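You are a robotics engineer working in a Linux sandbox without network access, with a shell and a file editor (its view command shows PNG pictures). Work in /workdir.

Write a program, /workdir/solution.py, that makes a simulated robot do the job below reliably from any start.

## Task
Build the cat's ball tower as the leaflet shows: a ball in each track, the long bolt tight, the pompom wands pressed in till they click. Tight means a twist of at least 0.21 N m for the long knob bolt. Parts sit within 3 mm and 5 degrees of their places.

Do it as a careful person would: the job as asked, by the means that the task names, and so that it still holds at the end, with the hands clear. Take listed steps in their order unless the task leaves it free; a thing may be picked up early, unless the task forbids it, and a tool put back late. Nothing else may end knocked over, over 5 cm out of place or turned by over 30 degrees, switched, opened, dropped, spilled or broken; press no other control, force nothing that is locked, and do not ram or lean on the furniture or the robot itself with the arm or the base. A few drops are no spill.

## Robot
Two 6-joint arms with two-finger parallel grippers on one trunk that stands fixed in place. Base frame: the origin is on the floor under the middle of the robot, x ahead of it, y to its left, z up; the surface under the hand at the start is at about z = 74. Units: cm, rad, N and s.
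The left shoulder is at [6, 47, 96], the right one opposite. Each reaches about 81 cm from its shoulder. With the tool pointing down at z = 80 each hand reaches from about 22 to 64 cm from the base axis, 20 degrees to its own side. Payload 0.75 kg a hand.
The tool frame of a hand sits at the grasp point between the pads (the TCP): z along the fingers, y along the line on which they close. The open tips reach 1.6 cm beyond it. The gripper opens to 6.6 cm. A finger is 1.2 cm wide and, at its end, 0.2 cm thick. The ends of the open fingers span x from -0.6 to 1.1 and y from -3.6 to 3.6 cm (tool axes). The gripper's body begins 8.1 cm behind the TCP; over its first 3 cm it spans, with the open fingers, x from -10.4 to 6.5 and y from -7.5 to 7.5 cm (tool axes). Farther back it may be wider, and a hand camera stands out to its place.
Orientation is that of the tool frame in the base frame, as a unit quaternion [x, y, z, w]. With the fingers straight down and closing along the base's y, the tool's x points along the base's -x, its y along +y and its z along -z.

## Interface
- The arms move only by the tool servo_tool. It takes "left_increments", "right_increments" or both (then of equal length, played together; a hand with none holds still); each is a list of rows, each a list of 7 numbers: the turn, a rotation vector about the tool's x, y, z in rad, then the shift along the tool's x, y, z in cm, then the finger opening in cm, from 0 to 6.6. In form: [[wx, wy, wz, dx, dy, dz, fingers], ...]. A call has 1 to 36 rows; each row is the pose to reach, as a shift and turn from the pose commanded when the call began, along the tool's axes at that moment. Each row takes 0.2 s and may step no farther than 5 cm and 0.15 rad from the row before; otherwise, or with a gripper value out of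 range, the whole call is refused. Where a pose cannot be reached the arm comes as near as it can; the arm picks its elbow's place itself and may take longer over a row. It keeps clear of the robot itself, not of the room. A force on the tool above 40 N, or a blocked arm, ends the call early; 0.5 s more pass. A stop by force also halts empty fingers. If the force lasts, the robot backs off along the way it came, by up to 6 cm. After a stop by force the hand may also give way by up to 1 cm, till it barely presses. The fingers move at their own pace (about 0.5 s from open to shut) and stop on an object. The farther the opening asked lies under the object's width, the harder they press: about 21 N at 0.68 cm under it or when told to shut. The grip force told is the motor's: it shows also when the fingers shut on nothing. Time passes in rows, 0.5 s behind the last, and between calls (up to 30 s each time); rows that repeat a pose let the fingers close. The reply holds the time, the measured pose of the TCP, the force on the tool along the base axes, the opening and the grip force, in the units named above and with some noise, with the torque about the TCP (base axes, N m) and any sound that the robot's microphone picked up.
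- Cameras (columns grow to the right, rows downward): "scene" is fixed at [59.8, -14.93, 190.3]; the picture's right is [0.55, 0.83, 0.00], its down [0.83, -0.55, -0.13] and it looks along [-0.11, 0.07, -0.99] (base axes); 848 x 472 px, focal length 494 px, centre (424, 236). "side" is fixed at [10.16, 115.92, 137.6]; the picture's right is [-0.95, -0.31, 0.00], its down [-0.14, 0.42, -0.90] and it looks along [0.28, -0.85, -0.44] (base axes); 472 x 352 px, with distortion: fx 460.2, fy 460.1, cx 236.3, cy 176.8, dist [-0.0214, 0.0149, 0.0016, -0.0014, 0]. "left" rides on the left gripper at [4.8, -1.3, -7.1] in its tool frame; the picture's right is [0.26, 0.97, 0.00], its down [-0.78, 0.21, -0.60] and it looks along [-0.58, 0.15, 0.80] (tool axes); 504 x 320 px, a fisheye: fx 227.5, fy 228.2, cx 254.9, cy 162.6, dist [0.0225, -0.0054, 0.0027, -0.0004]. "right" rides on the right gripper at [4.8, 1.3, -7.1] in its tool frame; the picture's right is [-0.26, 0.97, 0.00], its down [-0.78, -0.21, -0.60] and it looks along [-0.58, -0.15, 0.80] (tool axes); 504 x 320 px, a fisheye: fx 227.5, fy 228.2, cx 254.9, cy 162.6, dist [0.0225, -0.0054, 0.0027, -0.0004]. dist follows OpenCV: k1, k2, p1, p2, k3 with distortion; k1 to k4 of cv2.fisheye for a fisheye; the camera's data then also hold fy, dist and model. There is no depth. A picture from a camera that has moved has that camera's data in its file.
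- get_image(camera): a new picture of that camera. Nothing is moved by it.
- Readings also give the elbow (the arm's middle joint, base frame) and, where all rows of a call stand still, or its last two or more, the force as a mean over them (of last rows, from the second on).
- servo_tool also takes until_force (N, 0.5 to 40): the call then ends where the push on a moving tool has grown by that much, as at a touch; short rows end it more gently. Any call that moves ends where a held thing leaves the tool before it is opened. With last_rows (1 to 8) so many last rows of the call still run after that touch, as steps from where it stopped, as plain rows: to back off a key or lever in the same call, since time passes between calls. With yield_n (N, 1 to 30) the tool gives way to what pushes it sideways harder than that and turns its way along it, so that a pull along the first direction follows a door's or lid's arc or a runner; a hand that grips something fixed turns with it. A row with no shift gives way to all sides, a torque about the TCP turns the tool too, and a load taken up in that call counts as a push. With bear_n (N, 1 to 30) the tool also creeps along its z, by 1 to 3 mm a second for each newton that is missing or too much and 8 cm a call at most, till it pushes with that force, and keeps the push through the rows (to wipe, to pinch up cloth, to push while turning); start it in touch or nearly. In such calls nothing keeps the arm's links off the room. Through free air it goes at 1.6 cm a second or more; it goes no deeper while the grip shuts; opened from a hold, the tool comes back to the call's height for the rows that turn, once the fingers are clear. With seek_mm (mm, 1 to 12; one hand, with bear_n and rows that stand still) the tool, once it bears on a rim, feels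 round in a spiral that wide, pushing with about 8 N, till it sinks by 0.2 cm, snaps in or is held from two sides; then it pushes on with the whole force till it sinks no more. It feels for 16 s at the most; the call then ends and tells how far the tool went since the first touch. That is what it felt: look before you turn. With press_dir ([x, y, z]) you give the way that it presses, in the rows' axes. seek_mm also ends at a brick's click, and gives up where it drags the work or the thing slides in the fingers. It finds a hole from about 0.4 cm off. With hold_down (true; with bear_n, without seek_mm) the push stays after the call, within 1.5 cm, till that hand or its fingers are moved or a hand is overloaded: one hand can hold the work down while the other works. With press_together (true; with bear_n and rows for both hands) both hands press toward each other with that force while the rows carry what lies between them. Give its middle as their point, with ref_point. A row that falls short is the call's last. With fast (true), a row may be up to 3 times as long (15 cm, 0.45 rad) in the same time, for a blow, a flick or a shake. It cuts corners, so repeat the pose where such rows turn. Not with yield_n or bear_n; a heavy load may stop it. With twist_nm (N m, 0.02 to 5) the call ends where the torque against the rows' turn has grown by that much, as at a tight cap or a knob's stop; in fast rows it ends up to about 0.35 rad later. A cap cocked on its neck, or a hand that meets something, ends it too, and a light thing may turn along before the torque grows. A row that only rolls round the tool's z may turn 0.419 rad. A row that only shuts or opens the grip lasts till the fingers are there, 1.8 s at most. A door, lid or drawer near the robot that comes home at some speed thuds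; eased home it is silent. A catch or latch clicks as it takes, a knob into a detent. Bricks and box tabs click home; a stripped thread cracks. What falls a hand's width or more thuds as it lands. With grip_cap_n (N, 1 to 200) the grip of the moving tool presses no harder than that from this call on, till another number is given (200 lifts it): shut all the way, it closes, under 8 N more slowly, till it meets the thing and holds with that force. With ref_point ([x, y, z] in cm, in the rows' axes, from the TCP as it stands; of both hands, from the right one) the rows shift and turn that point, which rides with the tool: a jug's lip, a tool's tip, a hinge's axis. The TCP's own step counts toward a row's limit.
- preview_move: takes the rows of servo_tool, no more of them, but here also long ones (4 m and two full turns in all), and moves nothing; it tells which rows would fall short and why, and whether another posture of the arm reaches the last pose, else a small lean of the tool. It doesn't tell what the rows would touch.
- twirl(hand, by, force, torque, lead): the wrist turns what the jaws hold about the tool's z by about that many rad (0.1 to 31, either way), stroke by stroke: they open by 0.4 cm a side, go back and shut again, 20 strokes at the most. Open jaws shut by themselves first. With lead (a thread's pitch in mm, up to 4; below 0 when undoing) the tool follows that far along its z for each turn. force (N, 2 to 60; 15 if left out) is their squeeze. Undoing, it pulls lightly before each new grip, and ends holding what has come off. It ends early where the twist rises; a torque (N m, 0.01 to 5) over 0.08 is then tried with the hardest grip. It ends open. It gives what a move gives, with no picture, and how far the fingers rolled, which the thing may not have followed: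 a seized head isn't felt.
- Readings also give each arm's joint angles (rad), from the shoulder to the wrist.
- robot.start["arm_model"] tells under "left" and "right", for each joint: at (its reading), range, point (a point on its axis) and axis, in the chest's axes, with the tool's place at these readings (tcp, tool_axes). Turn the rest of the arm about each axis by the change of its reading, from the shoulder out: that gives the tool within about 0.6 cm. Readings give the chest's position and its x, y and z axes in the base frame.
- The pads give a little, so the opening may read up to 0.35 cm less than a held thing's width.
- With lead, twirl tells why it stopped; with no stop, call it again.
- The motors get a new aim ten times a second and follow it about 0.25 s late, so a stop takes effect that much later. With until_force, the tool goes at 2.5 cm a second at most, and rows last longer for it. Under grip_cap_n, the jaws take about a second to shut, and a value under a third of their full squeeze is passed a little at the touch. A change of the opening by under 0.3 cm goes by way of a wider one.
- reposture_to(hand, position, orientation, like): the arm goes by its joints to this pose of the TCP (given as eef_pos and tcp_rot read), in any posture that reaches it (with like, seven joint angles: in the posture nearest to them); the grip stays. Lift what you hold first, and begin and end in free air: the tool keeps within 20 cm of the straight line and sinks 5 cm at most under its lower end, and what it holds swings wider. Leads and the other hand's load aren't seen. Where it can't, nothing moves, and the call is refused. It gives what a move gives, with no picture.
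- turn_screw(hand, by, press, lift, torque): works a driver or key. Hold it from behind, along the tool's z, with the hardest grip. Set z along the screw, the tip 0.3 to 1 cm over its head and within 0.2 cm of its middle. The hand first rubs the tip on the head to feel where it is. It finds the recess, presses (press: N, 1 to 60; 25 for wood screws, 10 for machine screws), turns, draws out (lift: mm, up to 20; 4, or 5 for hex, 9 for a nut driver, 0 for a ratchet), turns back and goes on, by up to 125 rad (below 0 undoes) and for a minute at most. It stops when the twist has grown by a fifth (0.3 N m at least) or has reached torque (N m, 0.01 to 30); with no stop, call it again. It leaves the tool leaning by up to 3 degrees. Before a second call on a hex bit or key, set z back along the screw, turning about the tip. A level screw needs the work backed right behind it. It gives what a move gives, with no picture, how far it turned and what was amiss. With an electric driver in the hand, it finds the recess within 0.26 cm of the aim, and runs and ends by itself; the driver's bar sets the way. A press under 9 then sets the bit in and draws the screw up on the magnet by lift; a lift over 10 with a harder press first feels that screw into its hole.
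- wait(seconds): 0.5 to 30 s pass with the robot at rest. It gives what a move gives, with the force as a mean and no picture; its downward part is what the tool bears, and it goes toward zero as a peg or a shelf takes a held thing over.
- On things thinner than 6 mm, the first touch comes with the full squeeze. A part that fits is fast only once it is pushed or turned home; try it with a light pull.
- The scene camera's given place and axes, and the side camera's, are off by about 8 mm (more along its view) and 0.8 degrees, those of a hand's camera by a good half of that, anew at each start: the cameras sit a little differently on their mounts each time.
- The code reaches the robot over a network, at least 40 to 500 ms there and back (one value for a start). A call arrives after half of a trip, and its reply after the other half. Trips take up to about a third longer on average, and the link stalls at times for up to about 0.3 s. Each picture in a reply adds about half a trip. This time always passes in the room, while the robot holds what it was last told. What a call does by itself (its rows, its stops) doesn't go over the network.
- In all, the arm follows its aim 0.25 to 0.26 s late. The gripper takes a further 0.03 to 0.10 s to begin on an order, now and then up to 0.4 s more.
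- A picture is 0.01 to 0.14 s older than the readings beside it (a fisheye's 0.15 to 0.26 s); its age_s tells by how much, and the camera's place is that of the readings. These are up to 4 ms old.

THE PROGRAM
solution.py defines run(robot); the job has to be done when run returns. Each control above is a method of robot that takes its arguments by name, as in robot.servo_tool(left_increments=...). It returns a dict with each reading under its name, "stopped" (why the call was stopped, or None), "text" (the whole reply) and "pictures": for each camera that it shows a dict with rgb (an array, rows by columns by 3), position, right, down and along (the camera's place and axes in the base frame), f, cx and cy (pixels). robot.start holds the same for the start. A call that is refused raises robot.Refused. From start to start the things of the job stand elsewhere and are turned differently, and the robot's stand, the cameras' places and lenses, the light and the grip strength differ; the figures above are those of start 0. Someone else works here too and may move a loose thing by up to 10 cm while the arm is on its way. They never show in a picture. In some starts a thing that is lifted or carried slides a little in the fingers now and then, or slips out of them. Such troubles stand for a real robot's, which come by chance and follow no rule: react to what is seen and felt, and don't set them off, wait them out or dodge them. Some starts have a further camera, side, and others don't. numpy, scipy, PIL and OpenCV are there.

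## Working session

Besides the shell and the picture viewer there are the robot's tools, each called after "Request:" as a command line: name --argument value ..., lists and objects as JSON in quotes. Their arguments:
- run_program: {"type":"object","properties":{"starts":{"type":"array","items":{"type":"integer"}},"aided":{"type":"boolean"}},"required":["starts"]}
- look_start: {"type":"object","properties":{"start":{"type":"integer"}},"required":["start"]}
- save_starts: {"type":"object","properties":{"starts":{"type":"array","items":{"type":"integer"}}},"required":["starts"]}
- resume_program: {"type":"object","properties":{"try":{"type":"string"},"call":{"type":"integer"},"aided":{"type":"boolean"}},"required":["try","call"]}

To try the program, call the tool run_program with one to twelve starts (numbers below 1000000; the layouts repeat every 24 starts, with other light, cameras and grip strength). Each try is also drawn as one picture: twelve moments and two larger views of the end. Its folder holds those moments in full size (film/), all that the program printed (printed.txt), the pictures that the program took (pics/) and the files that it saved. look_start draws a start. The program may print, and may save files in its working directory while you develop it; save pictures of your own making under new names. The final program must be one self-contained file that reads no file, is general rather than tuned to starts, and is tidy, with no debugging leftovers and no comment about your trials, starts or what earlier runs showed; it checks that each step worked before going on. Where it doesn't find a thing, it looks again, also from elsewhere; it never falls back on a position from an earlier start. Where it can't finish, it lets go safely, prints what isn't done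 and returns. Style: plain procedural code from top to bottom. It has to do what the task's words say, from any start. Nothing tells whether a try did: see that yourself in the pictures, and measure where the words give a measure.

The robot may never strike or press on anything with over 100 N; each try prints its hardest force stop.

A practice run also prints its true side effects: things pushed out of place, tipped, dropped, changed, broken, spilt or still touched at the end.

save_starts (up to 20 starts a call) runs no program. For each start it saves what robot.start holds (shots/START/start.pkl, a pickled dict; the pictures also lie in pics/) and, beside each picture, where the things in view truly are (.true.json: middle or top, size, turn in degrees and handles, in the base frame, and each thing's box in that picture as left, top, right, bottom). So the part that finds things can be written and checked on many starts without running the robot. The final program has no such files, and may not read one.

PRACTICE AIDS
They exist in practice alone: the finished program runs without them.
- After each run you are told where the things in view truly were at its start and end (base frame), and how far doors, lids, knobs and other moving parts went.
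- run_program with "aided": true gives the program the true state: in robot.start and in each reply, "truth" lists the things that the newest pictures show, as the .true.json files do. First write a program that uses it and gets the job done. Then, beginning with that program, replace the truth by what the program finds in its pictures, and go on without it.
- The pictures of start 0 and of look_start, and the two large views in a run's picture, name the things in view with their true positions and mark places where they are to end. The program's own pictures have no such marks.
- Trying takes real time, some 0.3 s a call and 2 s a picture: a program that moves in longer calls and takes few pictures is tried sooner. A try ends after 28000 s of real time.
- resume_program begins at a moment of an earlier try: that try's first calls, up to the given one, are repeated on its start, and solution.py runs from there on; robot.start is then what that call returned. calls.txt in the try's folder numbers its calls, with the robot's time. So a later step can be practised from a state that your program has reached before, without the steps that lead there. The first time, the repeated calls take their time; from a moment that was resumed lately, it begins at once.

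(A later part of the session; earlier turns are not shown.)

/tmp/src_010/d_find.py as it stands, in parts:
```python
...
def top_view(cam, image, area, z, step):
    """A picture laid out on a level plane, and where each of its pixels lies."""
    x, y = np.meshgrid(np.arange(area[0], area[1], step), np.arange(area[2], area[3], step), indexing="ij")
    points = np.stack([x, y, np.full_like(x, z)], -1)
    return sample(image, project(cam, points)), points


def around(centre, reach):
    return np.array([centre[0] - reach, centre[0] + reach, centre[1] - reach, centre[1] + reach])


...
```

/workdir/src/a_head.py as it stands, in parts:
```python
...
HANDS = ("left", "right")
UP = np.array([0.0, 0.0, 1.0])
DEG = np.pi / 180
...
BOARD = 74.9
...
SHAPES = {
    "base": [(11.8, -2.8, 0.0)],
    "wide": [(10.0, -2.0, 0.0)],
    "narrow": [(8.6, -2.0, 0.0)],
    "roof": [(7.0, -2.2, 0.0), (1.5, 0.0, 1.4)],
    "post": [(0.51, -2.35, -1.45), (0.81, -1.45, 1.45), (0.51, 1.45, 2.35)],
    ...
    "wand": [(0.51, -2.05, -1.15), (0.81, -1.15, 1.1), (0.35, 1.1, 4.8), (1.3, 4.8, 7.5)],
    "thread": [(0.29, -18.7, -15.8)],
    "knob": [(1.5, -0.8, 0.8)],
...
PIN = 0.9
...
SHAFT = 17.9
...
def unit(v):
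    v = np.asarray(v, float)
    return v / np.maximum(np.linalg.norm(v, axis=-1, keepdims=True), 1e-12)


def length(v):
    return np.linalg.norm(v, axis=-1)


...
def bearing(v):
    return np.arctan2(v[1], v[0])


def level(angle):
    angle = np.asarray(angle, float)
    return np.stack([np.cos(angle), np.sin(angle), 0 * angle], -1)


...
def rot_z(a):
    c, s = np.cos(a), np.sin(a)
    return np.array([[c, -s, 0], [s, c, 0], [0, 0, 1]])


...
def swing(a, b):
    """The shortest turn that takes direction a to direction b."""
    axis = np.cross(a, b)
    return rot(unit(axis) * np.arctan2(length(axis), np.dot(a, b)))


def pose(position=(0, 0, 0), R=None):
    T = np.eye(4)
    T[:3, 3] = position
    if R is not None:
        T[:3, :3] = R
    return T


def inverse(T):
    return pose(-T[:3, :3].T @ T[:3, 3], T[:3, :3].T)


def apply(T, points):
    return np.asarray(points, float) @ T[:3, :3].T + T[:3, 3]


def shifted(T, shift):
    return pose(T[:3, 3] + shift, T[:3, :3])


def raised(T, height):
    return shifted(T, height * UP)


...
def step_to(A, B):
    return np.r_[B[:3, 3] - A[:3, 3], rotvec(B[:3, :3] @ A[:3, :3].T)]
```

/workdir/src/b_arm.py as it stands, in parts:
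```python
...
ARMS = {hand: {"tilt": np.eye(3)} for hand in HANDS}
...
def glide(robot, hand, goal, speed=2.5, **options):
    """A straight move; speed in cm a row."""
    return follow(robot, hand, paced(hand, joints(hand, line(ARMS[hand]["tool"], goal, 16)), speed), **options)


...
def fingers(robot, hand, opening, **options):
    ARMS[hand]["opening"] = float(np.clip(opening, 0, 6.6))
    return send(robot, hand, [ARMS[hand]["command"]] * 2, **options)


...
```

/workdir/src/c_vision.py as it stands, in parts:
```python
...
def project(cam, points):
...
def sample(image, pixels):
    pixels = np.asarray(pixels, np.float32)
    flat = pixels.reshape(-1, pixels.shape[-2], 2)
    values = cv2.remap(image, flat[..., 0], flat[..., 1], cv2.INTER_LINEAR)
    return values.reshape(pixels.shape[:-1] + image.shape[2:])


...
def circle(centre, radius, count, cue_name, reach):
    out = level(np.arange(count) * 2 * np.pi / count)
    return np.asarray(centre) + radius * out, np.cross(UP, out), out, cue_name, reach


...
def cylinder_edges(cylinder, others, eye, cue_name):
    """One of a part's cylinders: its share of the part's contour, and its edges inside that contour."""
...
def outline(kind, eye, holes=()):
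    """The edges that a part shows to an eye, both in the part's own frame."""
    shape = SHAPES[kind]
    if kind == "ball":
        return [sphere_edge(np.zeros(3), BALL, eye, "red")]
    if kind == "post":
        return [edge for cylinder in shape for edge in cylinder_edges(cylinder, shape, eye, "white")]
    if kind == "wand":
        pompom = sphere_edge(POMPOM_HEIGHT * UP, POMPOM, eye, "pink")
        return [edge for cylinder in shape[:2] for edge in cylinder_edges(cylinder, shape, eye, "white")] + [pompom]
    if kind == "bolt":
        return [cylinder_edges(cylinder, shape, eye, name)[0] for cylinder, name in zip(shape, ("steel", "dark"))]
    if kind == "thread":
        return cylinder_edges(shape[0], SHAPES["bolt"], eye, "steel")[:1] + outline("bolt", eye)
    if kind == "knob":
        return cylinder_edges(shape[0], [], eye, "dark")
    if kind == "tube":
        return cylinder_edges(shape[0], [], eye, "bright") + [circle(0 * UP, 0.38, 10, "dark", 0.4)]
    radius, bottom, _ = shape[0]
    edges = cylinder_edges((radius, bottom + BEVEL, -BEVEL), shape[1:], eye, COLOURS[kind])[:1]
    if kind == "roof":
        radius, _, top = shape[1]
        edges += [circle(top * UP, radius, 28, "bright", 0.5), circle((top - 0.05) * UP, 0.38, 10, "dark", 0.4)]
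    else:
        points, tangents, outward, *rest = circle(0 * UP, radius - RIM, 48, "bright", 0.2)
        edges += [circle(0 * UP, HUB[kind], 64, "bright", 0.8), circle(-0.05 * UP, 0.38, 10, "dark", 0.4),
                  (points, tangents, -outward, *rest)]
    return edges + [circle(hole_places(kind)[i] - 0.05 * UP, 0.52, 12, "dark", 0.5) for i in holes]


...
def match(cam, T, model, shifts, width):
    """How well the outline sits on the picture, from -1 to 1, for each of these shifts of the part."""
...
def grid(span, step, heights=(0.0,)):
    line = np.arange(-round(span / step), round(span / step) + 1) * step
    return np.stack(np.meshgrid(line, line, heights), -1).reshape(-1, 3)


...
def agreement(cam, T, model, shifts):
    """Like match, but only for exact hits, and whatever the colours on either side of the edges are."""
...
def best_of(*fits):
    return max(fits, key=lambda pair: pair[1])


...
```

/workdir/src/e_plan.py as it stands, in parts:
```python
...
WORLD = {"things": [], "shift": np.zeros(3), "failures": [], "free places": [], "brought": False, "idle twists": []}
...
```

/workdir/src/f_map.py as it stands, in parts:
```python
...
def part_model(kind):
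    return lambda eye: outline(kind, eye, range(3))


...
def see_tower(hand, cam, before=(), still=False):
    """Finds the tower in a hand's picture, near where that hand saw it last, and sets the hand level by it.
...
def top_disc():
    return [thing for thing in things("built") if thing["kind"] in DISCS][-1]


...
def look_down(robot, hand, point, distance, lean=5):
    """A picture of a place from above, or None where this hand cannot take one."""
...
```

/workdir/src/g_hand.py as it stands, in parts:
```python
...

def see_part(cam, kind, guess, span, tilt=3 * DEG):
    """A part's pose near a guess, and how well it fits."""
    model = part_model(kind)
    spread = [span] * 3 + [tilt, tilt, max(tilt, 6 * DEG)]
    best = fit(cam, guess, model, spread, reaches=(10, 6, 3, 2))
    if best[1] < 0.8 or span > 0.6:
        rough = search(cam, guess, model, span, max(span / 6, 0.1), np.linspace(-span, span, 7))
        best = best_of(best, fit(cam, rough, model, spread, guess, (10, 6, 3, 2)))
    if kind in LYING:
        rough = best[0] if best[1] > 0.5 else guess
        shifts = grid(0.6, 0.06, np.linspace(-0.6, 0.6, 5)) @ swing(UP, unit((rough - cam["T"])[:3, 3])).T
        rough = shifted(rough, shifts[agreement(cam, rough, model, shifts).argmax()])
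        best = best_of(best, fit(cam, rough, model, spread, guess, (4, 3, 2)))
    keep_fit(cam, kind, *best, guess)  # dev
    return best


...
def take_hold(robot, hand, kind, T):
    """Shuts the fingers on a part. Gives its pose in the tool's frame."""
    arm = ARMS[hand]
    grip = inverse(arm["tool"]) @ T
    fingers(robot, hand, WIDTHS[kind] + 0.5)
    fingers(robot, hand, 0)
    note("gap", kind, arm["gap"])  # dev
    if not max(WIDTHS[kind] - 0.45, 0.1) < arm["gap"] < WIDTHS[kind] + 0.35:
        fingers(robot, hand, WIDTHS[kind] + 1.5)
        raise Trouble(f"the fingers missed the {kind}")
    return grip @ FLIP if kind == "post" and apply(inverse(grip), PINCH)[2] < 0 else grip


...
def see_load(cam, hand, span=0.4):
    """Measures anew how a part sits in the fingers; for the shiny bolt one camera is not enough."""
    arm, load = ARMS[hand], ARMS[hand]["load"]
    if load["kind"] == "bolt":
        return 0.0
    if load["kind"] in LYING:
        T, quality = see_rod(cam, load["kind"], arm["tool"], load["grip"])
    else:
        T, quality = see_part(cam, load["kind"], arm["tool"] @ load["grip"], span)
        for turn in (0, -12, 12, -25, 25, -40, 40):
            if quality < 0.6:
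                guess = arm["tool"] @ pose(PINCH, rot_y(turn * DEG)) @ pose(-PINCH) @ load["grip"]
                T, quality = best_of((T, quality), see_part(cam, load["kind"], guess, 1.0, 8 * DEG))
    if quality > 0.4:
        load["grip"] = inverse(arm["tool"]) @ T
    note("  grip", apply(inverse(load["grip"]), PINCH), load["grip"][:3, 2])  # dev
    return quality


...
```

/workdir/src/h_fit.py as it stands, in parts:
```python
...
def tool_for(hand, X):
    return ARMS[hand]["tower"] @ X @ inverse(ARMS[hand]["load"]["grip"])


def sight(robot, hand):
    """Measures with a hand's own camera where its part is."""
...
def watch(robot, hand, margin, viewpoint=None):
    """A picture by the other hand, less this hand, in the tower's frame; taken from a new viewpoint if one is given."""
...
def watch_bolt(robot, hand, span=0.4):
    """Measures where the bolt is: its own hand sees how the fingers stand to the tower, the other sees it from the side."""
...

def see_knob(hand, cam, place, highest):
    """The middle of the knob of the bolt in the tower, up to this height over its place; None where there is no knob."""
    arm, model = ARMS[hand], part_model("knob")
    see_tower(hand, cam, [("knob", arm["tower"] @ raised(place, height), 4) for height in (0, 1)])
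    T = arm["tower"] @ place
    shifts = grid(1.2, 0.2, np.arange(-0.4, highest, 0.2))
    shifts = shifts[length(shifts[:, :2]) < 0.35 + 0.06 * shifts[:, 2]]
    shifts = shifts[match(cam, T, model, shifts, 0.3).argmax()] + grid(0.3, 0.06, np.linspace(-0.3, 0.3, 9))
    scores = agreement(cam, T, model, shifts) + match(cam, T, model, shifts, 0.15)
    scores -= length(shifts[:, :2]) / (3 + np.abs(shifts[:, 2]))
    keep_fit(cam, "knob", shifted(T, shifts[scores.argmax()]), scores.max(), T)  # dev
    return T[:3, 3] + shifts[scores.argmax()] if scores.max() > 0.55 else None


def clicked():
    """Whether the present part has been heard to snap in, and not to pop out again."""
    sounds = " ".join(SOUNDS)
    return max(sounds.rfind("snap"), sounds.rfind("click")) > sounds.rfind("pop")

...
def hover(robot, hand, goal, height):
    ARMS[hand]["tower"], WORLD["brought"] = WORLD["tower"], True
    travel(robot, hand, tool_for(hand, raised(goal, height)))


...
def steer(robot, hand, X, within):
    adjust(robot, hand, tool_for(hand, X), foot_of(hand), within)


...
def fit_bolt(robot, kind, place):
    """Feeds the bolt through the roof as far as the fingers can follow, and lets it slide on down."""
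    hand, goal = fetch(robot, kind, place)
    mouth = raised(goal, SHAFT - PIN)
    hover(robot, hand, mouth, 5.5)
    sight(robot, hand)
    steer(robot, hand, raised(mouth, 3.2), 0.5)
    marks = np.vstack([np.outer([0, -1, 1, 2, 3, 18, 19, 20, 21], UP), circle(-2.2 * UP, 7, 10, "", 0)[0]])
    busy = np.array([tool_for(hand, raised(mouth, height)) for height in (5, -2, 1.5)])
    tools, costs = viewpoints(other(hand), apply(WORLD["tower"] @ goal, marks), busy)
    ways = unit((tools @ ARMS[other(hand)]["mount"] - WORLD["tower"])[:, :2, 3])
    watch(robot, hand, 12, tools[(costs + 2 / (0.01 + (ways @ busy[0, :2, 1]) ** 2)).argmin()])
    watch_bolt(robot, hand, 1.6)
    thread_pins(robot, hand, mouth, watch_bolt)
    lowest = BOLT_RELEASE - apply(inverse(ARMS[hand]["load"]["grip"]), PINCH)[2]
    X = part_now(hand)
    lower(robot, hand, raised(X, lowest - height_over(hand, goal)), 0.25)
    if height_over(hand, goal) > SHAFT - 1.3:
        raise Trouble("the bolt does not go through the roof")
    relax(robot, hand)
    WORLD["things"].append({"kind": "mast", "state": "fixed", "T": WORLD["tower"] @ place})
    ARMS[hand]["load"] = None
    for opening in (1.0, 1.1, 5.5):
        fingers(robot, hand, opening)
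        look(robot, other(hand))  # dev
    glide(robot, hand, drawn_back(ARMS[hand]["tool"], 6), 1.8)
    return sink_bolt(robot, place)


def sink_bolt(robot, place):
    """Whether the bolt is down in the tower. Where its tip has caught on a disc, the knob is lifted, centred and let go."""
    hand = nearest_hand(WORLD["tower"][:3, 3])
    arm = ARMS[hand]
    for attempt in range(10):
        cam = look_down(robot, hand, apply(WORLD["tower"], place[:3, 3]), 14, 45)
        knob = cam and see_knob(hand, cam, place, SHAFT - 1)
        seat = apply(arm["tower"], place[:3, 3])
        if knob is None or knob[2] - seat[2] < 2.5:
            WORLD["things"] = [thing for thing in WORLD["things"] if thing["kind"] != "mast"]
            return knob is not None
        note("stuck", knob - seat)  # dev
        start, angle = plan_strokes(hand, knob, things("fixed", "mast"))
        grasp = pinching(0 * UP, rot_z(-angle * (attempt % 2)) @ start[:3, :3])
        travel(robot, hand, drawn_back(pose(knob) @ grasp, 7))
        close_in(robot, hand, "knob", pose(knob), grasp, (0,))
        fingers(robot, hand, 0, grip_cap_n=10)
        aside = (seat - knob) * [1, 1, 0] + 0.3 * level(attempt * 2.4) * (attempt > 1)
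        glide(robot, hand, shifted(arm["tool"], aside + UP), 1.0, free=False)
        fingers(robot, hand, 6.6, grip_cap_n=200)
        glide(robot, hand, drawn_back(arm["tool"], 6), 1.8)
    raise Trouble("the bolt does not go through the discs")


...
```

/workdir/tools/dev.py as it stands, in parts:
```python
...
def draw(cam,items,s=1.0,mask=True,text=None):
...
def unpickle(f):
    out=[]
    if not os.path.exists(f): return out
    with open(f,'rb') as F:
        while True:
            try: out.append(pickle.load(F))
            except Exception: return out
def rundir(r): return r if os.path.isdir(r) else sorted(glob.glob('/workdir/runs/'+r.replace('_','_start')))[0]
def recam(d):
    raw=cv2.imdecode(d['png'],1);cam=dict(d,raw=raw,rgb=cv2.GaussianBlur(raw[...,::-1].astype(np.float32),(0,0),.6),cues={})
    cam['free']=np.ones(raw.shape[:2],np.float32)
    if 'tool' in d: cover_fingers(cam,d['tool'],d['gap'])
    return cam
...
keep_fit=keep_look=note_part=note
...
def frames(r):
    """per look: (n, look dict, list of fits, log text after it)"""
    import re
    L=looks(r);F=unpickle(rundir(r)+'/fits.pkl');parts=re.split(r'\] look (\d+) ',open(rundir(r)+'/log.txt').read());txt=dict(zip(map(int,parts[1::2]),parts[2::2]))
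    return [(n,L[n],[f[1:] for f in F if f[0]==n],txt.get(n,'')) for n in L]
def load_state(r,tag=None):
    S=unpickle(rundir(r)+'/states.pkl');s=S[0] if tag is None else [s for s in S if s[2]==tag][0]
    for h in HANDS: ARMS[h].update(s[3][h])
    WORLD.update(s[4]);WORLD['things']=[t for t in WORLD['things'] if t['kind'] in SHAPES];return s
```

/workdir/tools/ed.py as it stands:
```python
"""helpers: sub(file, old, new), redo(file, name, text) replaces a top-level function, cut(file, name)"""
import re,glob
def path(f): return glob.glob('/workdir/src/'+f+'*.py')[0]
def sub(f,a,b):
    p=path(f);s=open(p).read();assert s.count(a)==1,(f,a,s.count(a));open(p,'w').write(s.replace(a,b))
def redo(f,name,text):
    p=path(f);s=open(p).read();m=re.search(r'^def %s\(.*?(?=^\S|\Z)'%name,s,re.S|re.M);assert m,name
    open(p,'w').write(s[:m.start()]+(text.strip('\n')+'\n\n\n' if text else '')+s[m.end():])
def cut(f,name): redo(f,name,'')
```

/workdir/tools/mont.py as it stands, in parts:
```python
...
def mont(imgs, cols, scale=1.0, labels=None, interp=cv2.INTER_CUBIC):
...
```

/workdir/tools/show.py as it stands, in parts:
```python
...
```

View /workdir/v/a.png

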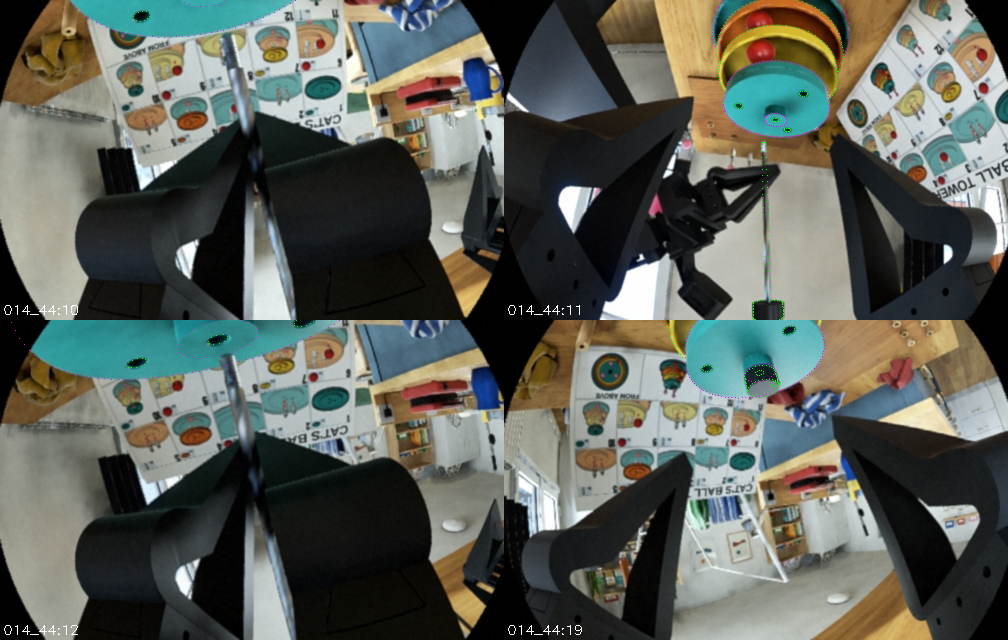

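```bash
cd /workdir && cat > /tmp/e.py <<'E'
import sys;sys.path.insert(0,'tools')
from ed import *
redo('h','see_knob','''def see_knob(hand, cam, place, highest):
    """The middle of the knob of the bolt in the tower, up to this height over its place; None where there is no knob."""
    def paleness(shifts):
        side = 1.5 * level(bearing((cam["T"] - T)[:3, 3]) + np.linspace(-0.8, 0.8, 7)) + T[:3, 3]
        return np.maximum(sample(cam["rgb"], project(cam, side + shifts[:, None])).max(2).mean(1) - 55, 0) / 120

    arm, model = ARMS[hand], part_model("knob")
    see_tower(hand, cam, [("knob", arm["tower"] @ raised(place, height), 4) for height in (0, 1)])
    T = arm["tower"] @ place
    shifts = grid(1.2, 0.2, np.arange(-0.4, highest, 0.2))
    shifts = shifts[length(shifts[:, :2]) < 0.35 + 0.06 * shifts[:, 2]]
    scores = match(cam, T, model, shifts, 0.3) - paleness(shifts) - 0.15 * (shifts[:, 2] > 2.5)
    shifts = shifts[scores.argmax()] + grid(0.3, 0.06, np.linspace(-0.3, 0.3, 9))
    scores = agreement(cam, T, model, shifts) + match(cam, T, model, shifts, 0.15) - paleness(shifts)
    scores -= length(shifts[:, :2]) / (3 + np.abs(shifts[:, 2]))
    keep_fit(cam, "knob", shifted(T, shifts[scores.argmax()]), scores.max(), T)  # dev
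    return T[:3, 3] + shifts[scores.argmax()] if scores.max() > 0.65 else None
''')
sub('h','''    arm, load = ARMS[hand], ARMS[hand]["load"]
    sight(robot, hand)
    cam = watch(robot, hand, int(3 + 6 * span))
    T, quality = see_rod''','''    arm, load = ARMS[hand], ARMS[hand]["load"]
    rim = apply(inverse(arm["tool"]) @ arm["tower"] @ top_disc()["place"], circle(0 * UP, SHAPES["roof"][0][0], 36, "", 0)[0])
    if sample(arm["eye"]["free"], project(arm["eye"], rim)).mean() > 0.2:
        sight(robot, hand)
    cam = watch(robot, hand, int(3 + 6 * span))
    T, quality = see_rod''')
sub('h','''    hover(robot, hand, mouth, 5.5)
    sight(robot, hand)
    steer(robot, hand, raised(mouth, 3.2), 0.5)
    marks = np.vstack([np.outer([0, -1, 1, 2, 3, 18, 19, 20, 21], UP), circle(-2.2 * UP, 7, 10, "", 0)[0]])
    busy = np.array([tool_for(hand, raised(mouth, height)) for height in (5, -2, 1.5)])
''','''    tip, along = apply(mouth, SHAPES[kind][0][1] * UP), (mouth @ inverse(ARMS[hand]["load"]["grip"]))[:3, 2]
    steeper = unit(level(bearing(along)) - 0.9 * UP)
    hover(robot, hand, pose(tip - 7 * steeper, swing(along, steeper)) @ pose(-tip) @ mouth, PIN)
    sight(robot, hand)
    steer(robot, hand, shifted(mouth, (PIN + 1.2) * UP - 3 * along), 0.5)
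    marks = np.vstack([np.outer([0, -1, 1, 2, 3, 18, 19, 20, 21], UP), circle(-2.2 * UP, 7, 10, "", 0)[0]])
    busy = np.array([ARMS[hand]["tool"]] + [tool_for(hand, raised(mouth, height)) for height in (5, -2, 1.5)])
''')
sub('h','''    watch_bolt(robot, hand, 1.6)
''','''    watch_bolt(robot, hand, 1.6)
    glide(robot, hand, tool_for(hand, raised(mouth, PIN + 2.2)), 1.5)
''')
sub('h','''        if knob is None or knob[2] - seat[2] < 2.5:
            WORLD["things"] = [thing for thing in WORLD["things"] if thing["kind"] != "mast"]
            return knob is not None
''','''        down = knob is not None and knob[2] - seat[2] < 2.5
        if knob is None or down or misses > 1:
            WORLD["things"] = [thing for thing in WORLD["things"] if thing["kind"] != "mast"]
            return down
''')
sub('h','''    arm = ARMS[hand]
    for attempt in range(10):
        cam = look_down(robot, hand, apply(WORLD["tower"], place[:3, 3]), 14, 45)''','''    arm, misses = ARMS[hand], 0
    for attempt in range(10):
        cam = look_down(robot, hand, apply(WORLD["tower"], place[:3, 3]), 14 + 3 * misses, 45)''')
sub('h','''        fingers(robot, hand, 0, grip_cap_n=10)
''','''        fingers(robot, hand, 2.0, grip_cap_n=10)
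        misses += arm["gap"] < 2.5
''')
E
python3 /tmp/e.py; cat > tools/t.py <<'E'
from dev import *
import dev
def kf(cam,kind,T,q,prior=None,**k):
    if kind=='knob': print(cam['n'],round(q,2),(T-prior)[:3,3])
dev.keep_fit=kf
for r,ns in (('012_44',(199,201,203,205)),('014_44',(19,21,22,30,40))):
    load_state('014_44','tighten');place=WORLD['steps'][15][1];WORLD['things']=[t for t in WORLD['things'] if t['kind']!='bolt']
    for n,d,F,txt in frames(r):
        tw=[f for f in F if f[0]=='tower']
        if n in ns and tw and d['hand'] in HANDS:
            cam=recam(d);h=d['hand'];ARMS[h].update(tool=d['tool'],tower=tw[0][3]);see_knob(h,cam,place,SHAFT-1)
E
cd tools; python3 t.py
```

```text
199 0.49 [ 1.24  0.1  13.6 ]
201 0.63 [ 0.5  0.3 13. ]
203 0.32 [ 0.9   0.5  13.25]
205 0.42 [ 0.32  0.24 13.4 ]
19 1.16 [-0.02 -0.02  0.22]
21 1.47 [ 0.02 -0.06  0.35]
22 1.16 [-0.08 -0.14  0.4 ]
30 1.2 [-0.12 -0.26  0.35]
40 1.27 [ 0.   -0.06  0.03]
```

```bash
cd /workdir && sed -i 's/if scores.max() > 0.65 else None/if scores.max() > 0.7 else None/' src/h_fit.py && awk '/STATE 15/{p=1} p' runs/012_start40/log.txt | grep -v -E "trim|tilt|survey|scene|fit tower" | cut -c1-150 | head -50
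```

```text
[869 1168s] STATE 15
[869 1168s] route left 119 1.9
[869 1168s] route left 119 1.9
[870 1174s] route right 119 0.37
[872 1179s] pick bolt right [ 72.3  -27.38  75.7 ] 22.1 lean 105.0 z -10.0 lying
[874 1186s] look 229 right
[874 1186s]   fit bolt q 0.45 [ 71.88 -29.58  74.85] axis [-0.23  0.97  0.09] [-0.17  0.55 -0.85 -0.42 -0.25  6.24]
[874 1186s]   fit bolt q 0.45 [ 71.88 -29.58  74.85] axis [-0.23  0.97  0.09] [-0.42 -2.2  -0.85 -0.42 -0.25  6.24]
[874 1186s]   fit bolt q 0.51 [ 70.84 -27.02  75.4 ] axis [-0.28  0.95  0.13] [ 0.11  0.24 -0.15  3.04  0.38  3.89]
[874 1186s] TROUBLE the bolt is not where it was seen
[876 1192s] pick bolt right [ 72.29 -27.39  75.69] 29.68 lean 105.0 z -10.0 lying
[878 1200s] look 231 right
[878 1200s]   fit bolt q 0.3 [ 70.55 -27.99  75.62] axis [-0.14  0.99  0.1 ] [ 0.25  0.4  -0.07 -0.16 -0.04  0.56]
[878 1200s]   fit bolt q 0.3 [ 70.55 -27.99  75.62] axis [-0.14  0.99  0.1 ] [-1.75 -0.6  -0.07 -0.16 -0.04  0.56]
[878 1200s]   fit bolt q 0.36 [ 70.11 -29.33  76.29] axis [0.24 0.97 0.07] [-0.02 -0.11  0.   -0.15  0.06 -0.19]
[878 1200s] TROUBLE the bolt is not where it was seen
[880 1205s] pick bolt right [ 72.3  -27.38  75.69] 37.06 lean 105.0 z -10.0 lying
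[882 1213s] look 233 right
[882 1213s]   fit bolt q 0.39 [ 72.23 -30.09  75.42] axis [-0.13  0.99  0.1 ] [ 0.18 -0.21 -0.27 -0.26 -0.04  0.36]
[882 1213s]   fit bolt q 0.39 [ 72.23 -30.09  75.42] axis [-0.13  0.99  0.1 ] [-0.07 -2.71 -0.27 -0.26 -0.04  0.36]
[882 1213s]   fit bolt q 0.27 [ 69.37 -33.41  76.01] axis [-0.29  0.95  0.08] [ 0.01 -0.09  0.01  0.5   0.08  0.36]
[882 1213s]   fit bolt q 0.51 [ 71.09 -26.54  75.1 ] axis [-0.28  0.94  0.18] [ 0.08  0.35 -0.62  6.08  0.7   6.46]
[882 1213s] TROUBLE the bolt is not where it was seen
[884 1219s] pick bolt right [ 73.86 -47.92  76.08] 18.09 lean 90.0 z -3.0 lying
[886 1226s] look 235 right
[886 1226s]   fit bolt q 0.39 [ 73.42 -46.98  76.83] axis [-0.02 -1.    0.06] [-1.19  0.69  0.75  1.14 -0.09 -4.32]
[886 1226s]   fit bolt q 0.39 [ 73.42 -46.98  76.83] axis [-0.02 -1.    0.06] [-0.44  0.94  0.75  1.14 -0.09 -4.32]
[886 1226s]   fit bolt q 0.32 [ 74.4  -47.6   75.45] axis [ 0.27 -0.96 -0.  ] [-0.5   0.51 -0.48  3.94  1.15 -0.28]
[886 1226s] TROUBLE the bolt is not where it was seen
[888 1232s] pick bolt right [ 72.3  -27.38  75.69] 41.87 lean 105.0 z -10.0 lying
[890 1240s] look 237 right
[890 1240s]   fit bolt q 0.38 [ 72.34 -30.98  75.51] axis [-0.14  0.99  0.09] [ 0.29 -0.6  -0.18 -0.32 -0.06  0.76]
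[890 1240s]   fit bolt q 0.38 [ 72.34 -30.98  75.51] axis [-0.14  0.99  0.09] [ 0.04 -3.6  -0.18 -0.32 -0.06  0.76]
[890 1240s]   fit bolt q 0.56 [ 70.65 -27.59  75.63] axis [-0.31  0.94  0.16] [ 0.38  1.74 -0.32  4.53  1.29  3.91]
[892 1242s] look 238 right
[892 1242s]   fit bolt q 0.57 [ 70.63 -27.61  75.7 ] axis [-0.3   0.94  0.15] [-0.02 -0.02  0.06 -0.18 -0.05 -0.34]
[895 1246s] look 239 right
[895 1246s]   fit bolt q 0.25 [ 70.71 -27.59  75.77] axis [-0.38  0.92  0.15] [ 0.07  0.02  0.07 -0.25 -0.15  4.37]
[897 1249s] TROUBLE the fingers do not get to the bolt
[898 1251s] route right 119 0.86
[900 1257s] pick bolt right [ 72.09 -28.94  75.9 ] 60.2 lean 90.0 z -10.0 lying
[902 1264s] look 241 right
[902 1264s]   fit bolt q 0.59 [ 70.79 -27.15  75.61] axis [-0.24  0.97  0.08] [ 0.2   0.79 -0.28  0.74  0.16  0.92]
[902 1264s]   fit bolt q 0.59 [ 70.79 -27.15  75.61] axis [-0.24  0.97  0.08] [-1.3   1.79 -0.28  0.74  0.16  0.92]
[902 1264s]   fit bolt q 0.7 [ 70.79 -27.19  75.63] axis [-0.37  0.92  0.13] [-0.01 -0.08  0.05  2.78  0.87  2.45]
[905 1268s] look 242 right
[905 1268s]   fit bolt q 0.77 [ 70.76 -27.21  75.68] axis [-0.39  0.91  0.12] [-0.03 -0.02  0.05 -0.16 -0.08  1.26]
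[908 1272s] look 243 right
[908 1272s]   fit bolt q 0.71 [ 70.61 -27.31  75.84] axis [-0.47  0.88  0.1 ] [-0.15 -0.1   0.16 -1.14 -0.65  4.99]
[910 1275s] TROUBLE the fingers do not get to the bolt
```

```bash
cd /workdir && python3 tools/show.py 2 1.2 012_40:229,231,241,243; cp v/a.png v/b.png; python3 - <<'E'
import json,glob
for k in (16,13,0,1,2,3,11,12,14,19,21):
    t=json.load(open(glob.glob('/workdir/shots/%d/pics/*scene.true.json'%k)[0]));t=t if isinstance(t,list) else t['things']
    print(k,[(x['centre'],x['yaw'],x.get('box') if k==16 else '') for x in t if 'bolt' in x['name'] or 'base' in x['name']])
E
python3 tools/show.py 2 3 012_40:228@340,230,190,150
```

```text
16 [([57.5, -16.0, 75.4], -90.0, [416, 214, 485, 283])]
13 [([46.7, -26.2, 75.4], -93.0, '')]
0 [([52.5, -6.0, 75.4], -90.0, '')]
1 [([52.5, -1.0, 75.4], -90.0, '')]
2 [([48.3, -15.6, 75.4], -90.0, '')]
3 [([52.5, -21.0, 75.4], -90.0, '')]
11 [([52.5, -26.0, 75.4], -90.0, '')]
12 [([52.5, -11.0, 75.4], -90.0, '')]
14 [([52.5, -11.0, 75.4], -90.0, '')]
19 [([47.5, -6.0, 75.4], -90.0, '')]
21 [([52.5, -16.0, 75.4], -90.0, '')]
```

View /workdir/v/b.png

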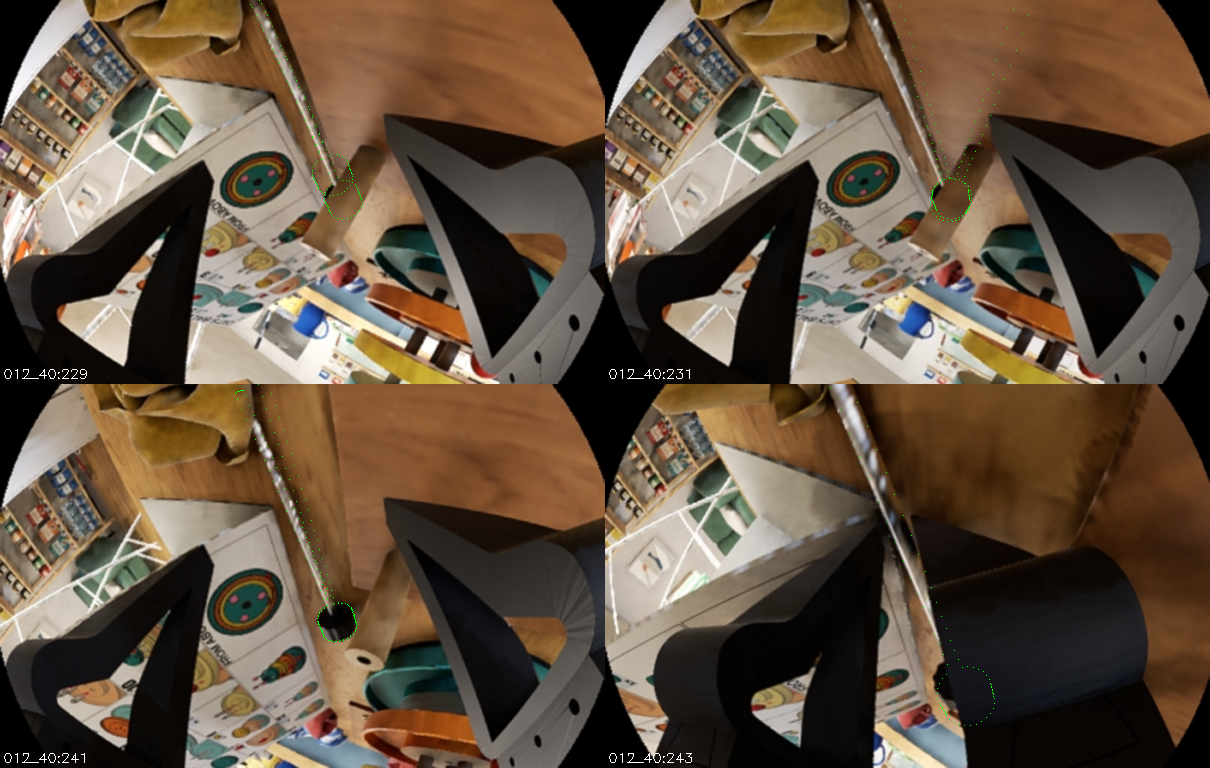

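View /workdir/v/a.png

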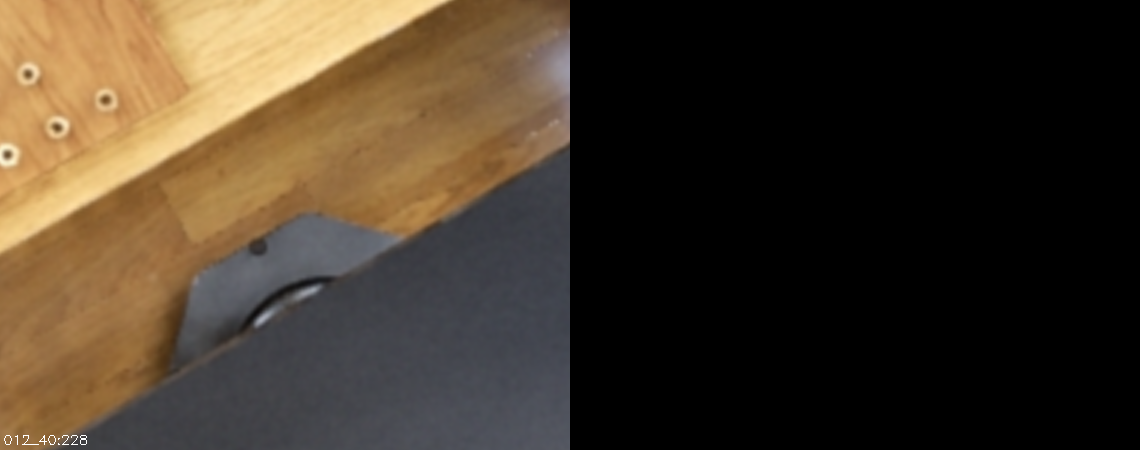

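```bash
cd /workdir && cat > tools/t.py <<'E'
from dev import *
ims=[]
for r in ('012_40','012_37','012_24','012_25','012_26','012_43'):
    load_state(r,15);F=frames(r);S=[s for s in unpickle(rundir(r)+'/states.pkl') if s[2]==15][0]
    n,d,fits,_=[f for f in F if f[1]['call']>S[0] and f[1]['hand']=='scene'][0]
    b=[f for f in fits if f[0]=='bolt'][0];cam=recam(d);T=b[1]
    print(r,n,T[:3,3],T[:3,2],b[2],WORLD['tower'][:3,3],[t['T'][:3,3] for t in WORLD['things'] if t['kind']=='tube'])
    v,_=top_view(cam,cam['raw'],around(apply(T,[0,0,-8]),20),75,.11);ims.append(np.ascontiguousarray(v[::-1,::-1]))
cv2.imwrite('/workdir/v/a.png',mont(ims,3))
E
cd tools; python3 t.py
```

```text
012_40 228 [ 72.3  -27.38  75.7 ] [-0.12  0.99  0.1 ] 0.8906157445215674 [ 58.84 -16.88  76.8 ] [array([ 69.56, -34.75,  83.4 ])]
012_37 184 [64.39 -2.53 75.98] [0.04 1.   0.07] 0.6756726642524709 [ 47.03 -26.56  76.8 ] [array([ 59.05, -44.51,  83.4 ])]
012_24 181 [ 66.35 -32.58  75.92] [ 0.92 -0.39  0.08] 0.7100168929299937 [52.6  -5.46 76.8 ] [array([ 64.51, -23.04,  83.4 ])]
012_25 189 [65.37 11.75 76.05] [-0.3   0.95  0.07] 0.787481285242287 [53.01 -2.88 76.8 ] [array([ 63.89, -21.6 ,  83.4 ])]
012_26 188 [ 64.66 -23.74  76.18] [0.15 0.99 0.04] 0.9052257819773822 [ 48.4  -14.92  76.8 ] [array([ 58.74, -33.05,  83.4 ])]
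012_43 168 [ 61.88 -17.38  75.99] [0.85 0.51 0.07] 0.681148401650479 [47.11 -6.04 76.8 ] [array([ 58.35, -23.84,  83.4 ])]
```

View /workdir/v/a.png

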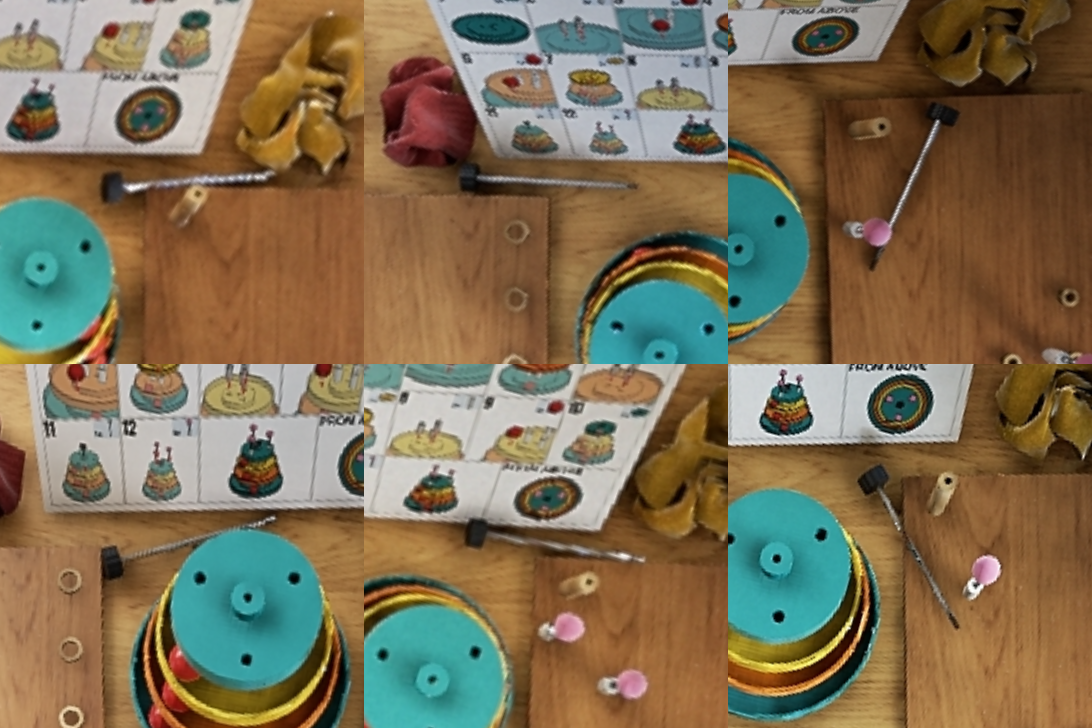

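```bash
cd /workdir && cat > /tmp/e.py <<'E'
import sys;sys.path.insert(0,'tools')
from ed import *
sub('a','''    "thread": [''','''    "shaft": [(0.28, -18.7, -12.7), (0.28, -12.7, -6.7), (0.28, -6.7, -0.8)],
    "thread": [''')
sub('c','''    if kind == "thread":''','''    if kind == "shaft":
        return [cylinder_edges(cylinder, SHAPES["bolt"], eye, "steel")[0] for cylinder in shape]
    if kind == "thread":''')
sub('g','''def see_part(cam, kind, guess, span, tilt=3 * DEG):
    """A part's pose near a guess, and how well it fits."""
''','''def see_lying_bolt(cam, guess, span):
    """The bolt on the table, seen along its shaft: the shaft is sought across the picture, and the knob along it."""
    def scores(T, kind, shifts):
        return agreement(cam, T, part_model(kind), shifts) + match(cam, T, part_model(kind), shifts, 0.2)

    def pick(T, shifts, knob_weight):
        shaft = scores(T, "shaft", shifts)
        total = shaft + knob_weight * np.maximum(scores(T, "knob", shifts), 0.5) if knob_weight else shaft
        total = total - 0.1 * length((apply(T, nearest) + shifts - pivot) / [span, span, min(span, 1.0)]) ** 2
        best = total.argmax()
        return shifted(T, shifts[best]), total[best] - (step_to(guess, T)[5] / (20 * DEG)) ** 2, shaft[best] / 1.4

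    nearest = np.clip(apply(inverse(guess), cam["T"][:3, 3])[2], -15, -4) * UP
    pivot = apply(guess, nearest)
    across = unit(np.cross(guess[:3, 2], pivot - cam["T"][:3, 3]))
    axes = np.array([guess[:3, 2], np.cross(across, guess[:3, 2]), across])
    T = guess
    for reach, turns in ((span, np.linspace(-2, 2, 9) * (0.5 + span)), (0.2, np.linspace(-1, 1, 5))):
        shifts = np.stack(np.meshgrid(0, np.linspace(-1, 1, 5) * min(reach, 1), np.linspace(-reach, reach, 61)), -1).reshape(-1, 3)
        middle = apply(T, nearest)
        T = best_of(*(pick(pose(middle, rot_z(turn * DEG)) @ pose(-middle) @ T, shifts @ axes, 0) for turn in turns))[0]
        T, _, quality = pick(T, grid(1, 0.1) * [reach, min(reach, 1), 0] @ axes, 0.6)
    keep_fit(cam, "bolt", T, quality, guess)  # dev
    return T, quality


def see_part(cam, kind, guess, span, tilt=3 * DEG):
    """A part's pose near a guess, and how well it fits."""
    if kind == "bolt" and guess[2, 3] < BOARD + 5 and abs(guess[2, 2]) < 0.25:
        return see_lying_bolt(cam, guess, 3 * span ** 2)
''')
E
python3 /tmp/e.py; cat > tools/t.py <<'E'
from dev import *
import re
ims=[]
for s in (24,25,26,28,31,34,37,40,43,44,47):
    r='012_%d'%s
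    if not [x for x in unpickle(rundir(r)+'/states.pkl') if x[2]==15]: continue
    T=None;o=[];k=0
    for n,d,F,txt in frames(r):
        b=[f for f in F if f[0]=='bolt']
        if d['hand']=='scene':
            T=None;first=True;k+='pick bolt' in txt;continue
        if not b or k>(6 if s==40 else 2) or b[0][1][2,3]>79.5: continue
        cam=recam(d);t=time.time()
        g=b[1][3] if T is None else T
        if T is None: T,q=see_lying_bolt(cam,g,3)
        else: T,q=see_lying_bolt(cam,g,3 if len(b)>1 else .75)
        o.append('%d:%.2f'%(n,q)+('(%.1f %.1f %.1f %d)'%(*(T-g)[:3,3],step_to(g,T)[5]/DEG)))
        if s==40 or k==1 and len(o)%2==1: ims.append(cv2.resize(draw(cam,[(T,part_model('shaft')),(T,part_model('knob'))],2,mask=False)[:,160:840],None,fx=.36,fy=.36,interpolation=cv2.INTER_AREA));cv2.putText(ims[-1],'%d:%d'%(s,n),(3,222),0,.5,(255,255,255),1)
    print(s,*o,'%.2fs'%(time.time()-t))
cv2.imwrite('/workdir/v/a.png',mont(ims,6))
E
cd tools; python3 t.py
```

```text
24 182:1.07(0.2 -0.6 0.1 0) 183:1.01(-0.0 0.1 0.1 0) 184:0.94(-0.1 0.1 0.3 0) 187:1.10(0.6 -0.5 -0.8 -1) 188:1.11(0.3 0.1 0.0 0) 189:1.04(0.1 0.2 -0.0 0) 0.25s
25 190:1.01(-0.4 1.0 -0.2 -3) 191:0.97(0.1 -0.1 -0.2 0) 192:1.00(0.4 -0.1 -0.0 0) 195:1.11(-0.3 0.2 0.4 -1) 196:1.16(-0.1 0.3 0.3 0) 197:1.07(0.1 -0.0 -0.0 0) 0.25s
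26 189:1.12(-1.0 0.8 -0.8 3) 190:1.03(0.3 0.2 -0.1 0) 191:1.00(0.2 0.0 -0.3 0) 193:1.09(0.3 -0.2 -0.3 3) 194:1.10(-0.8 0.9 -0.1 0) 195:1.01(0.7 0.1 -0.3 0) 196:0.89(-0.2 0.1 0.3 3) 0.23s
31 144:1.06(0.7 0.5 0.5 0) 145:1.07(0.2 -0.5 -0.3 0) 146:1.06(-0.3 0.2 0.1 1) 147:1.03(-0.2 -0.0 0.0 0) 149:1.08(0.7 0.7 0.1 0) 150:1.01(-0.3 0.0 -0.0 0) 151:0.97(-0.1 0.1 0.0 0) 0.26s
34 187:0.68(-0.4 -0.1 -0.0 0) 188:0.81(0.2 0.1 -0.1 0) 189:0.85(0.2 0.2 0.0 0) 192:1.14(-0.1 0.0 -0.3 0) 193:1.15(0.4 -0.1 -0.0 0) 194:1.10(0.2 0.1 -0.1 0) 0.25s
37 185:1.08(0.1 1.6 0.4 -1) 186:1.06(-0.2 -0.2 -0.6 1) 187:0.97(0.2 0.1 -0.2 0) 190:1.08(1.0 -1.2 0.5 2) 191:1.10(-0.7 0.0 0.7 0) 192:1.09(0.0 0.0 -0.2 0) 0.25s
40 229:1.10(-1.1 0.2 -0.3 5) 231:1.09(-1.1 0.2 -0.3 5) 233:1.11(-1.2 -0.5 -0.1 4) 235:0.93(-0.2 1.8 -0.3 4) 237:1.08(-1.2 0.2 -0.2 5) 238:0.95(0.0 -0.0 -0.1 1) 239:0.14(0.2 -0.0 0.5 1) 241:0.99(-0.8 -0.2 0.0 4) 242:0.96(-0.3 -0.1 0.1 1) 243:0.58(0.9 0.2 0.5 0) 0.28s
43 169:1.01(-0.1 -0.2 0.0 -1) 170:0.92(0.2 -0.0 -0.3 0) 171:0.82(-0.0 0.0 0.1 0) 173:1.00(0.1 -0.1 -0.2 -1) 174:0.93(0.1 -0.0 -0.2 0) 175:0.79(0.2 0.0 -0.1 0) 0.34s
44 159:1.09(-0.0 0.1 0.5 0) 160:1.12(-0.1 -0.1 0.0 0) 161:1.03(-0.2 0.1 -0.0 0) 0.27s
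47 198:1.11(-0.2 -0.4 -0.6 -3) 199:1.14(0.4 -0.1 0.2 0) 200:1.15(-0.0 0.2 0.1 0) 201:1.12(-0.1 -0.1 -0.0 0) 203:1.10(-0.0 0.1 -0.4 -3) 204:1.13(0.5 -0.3 0.1 0) 205:0.90(-0.2 -0.0 -0.1 0) 0.26s
```

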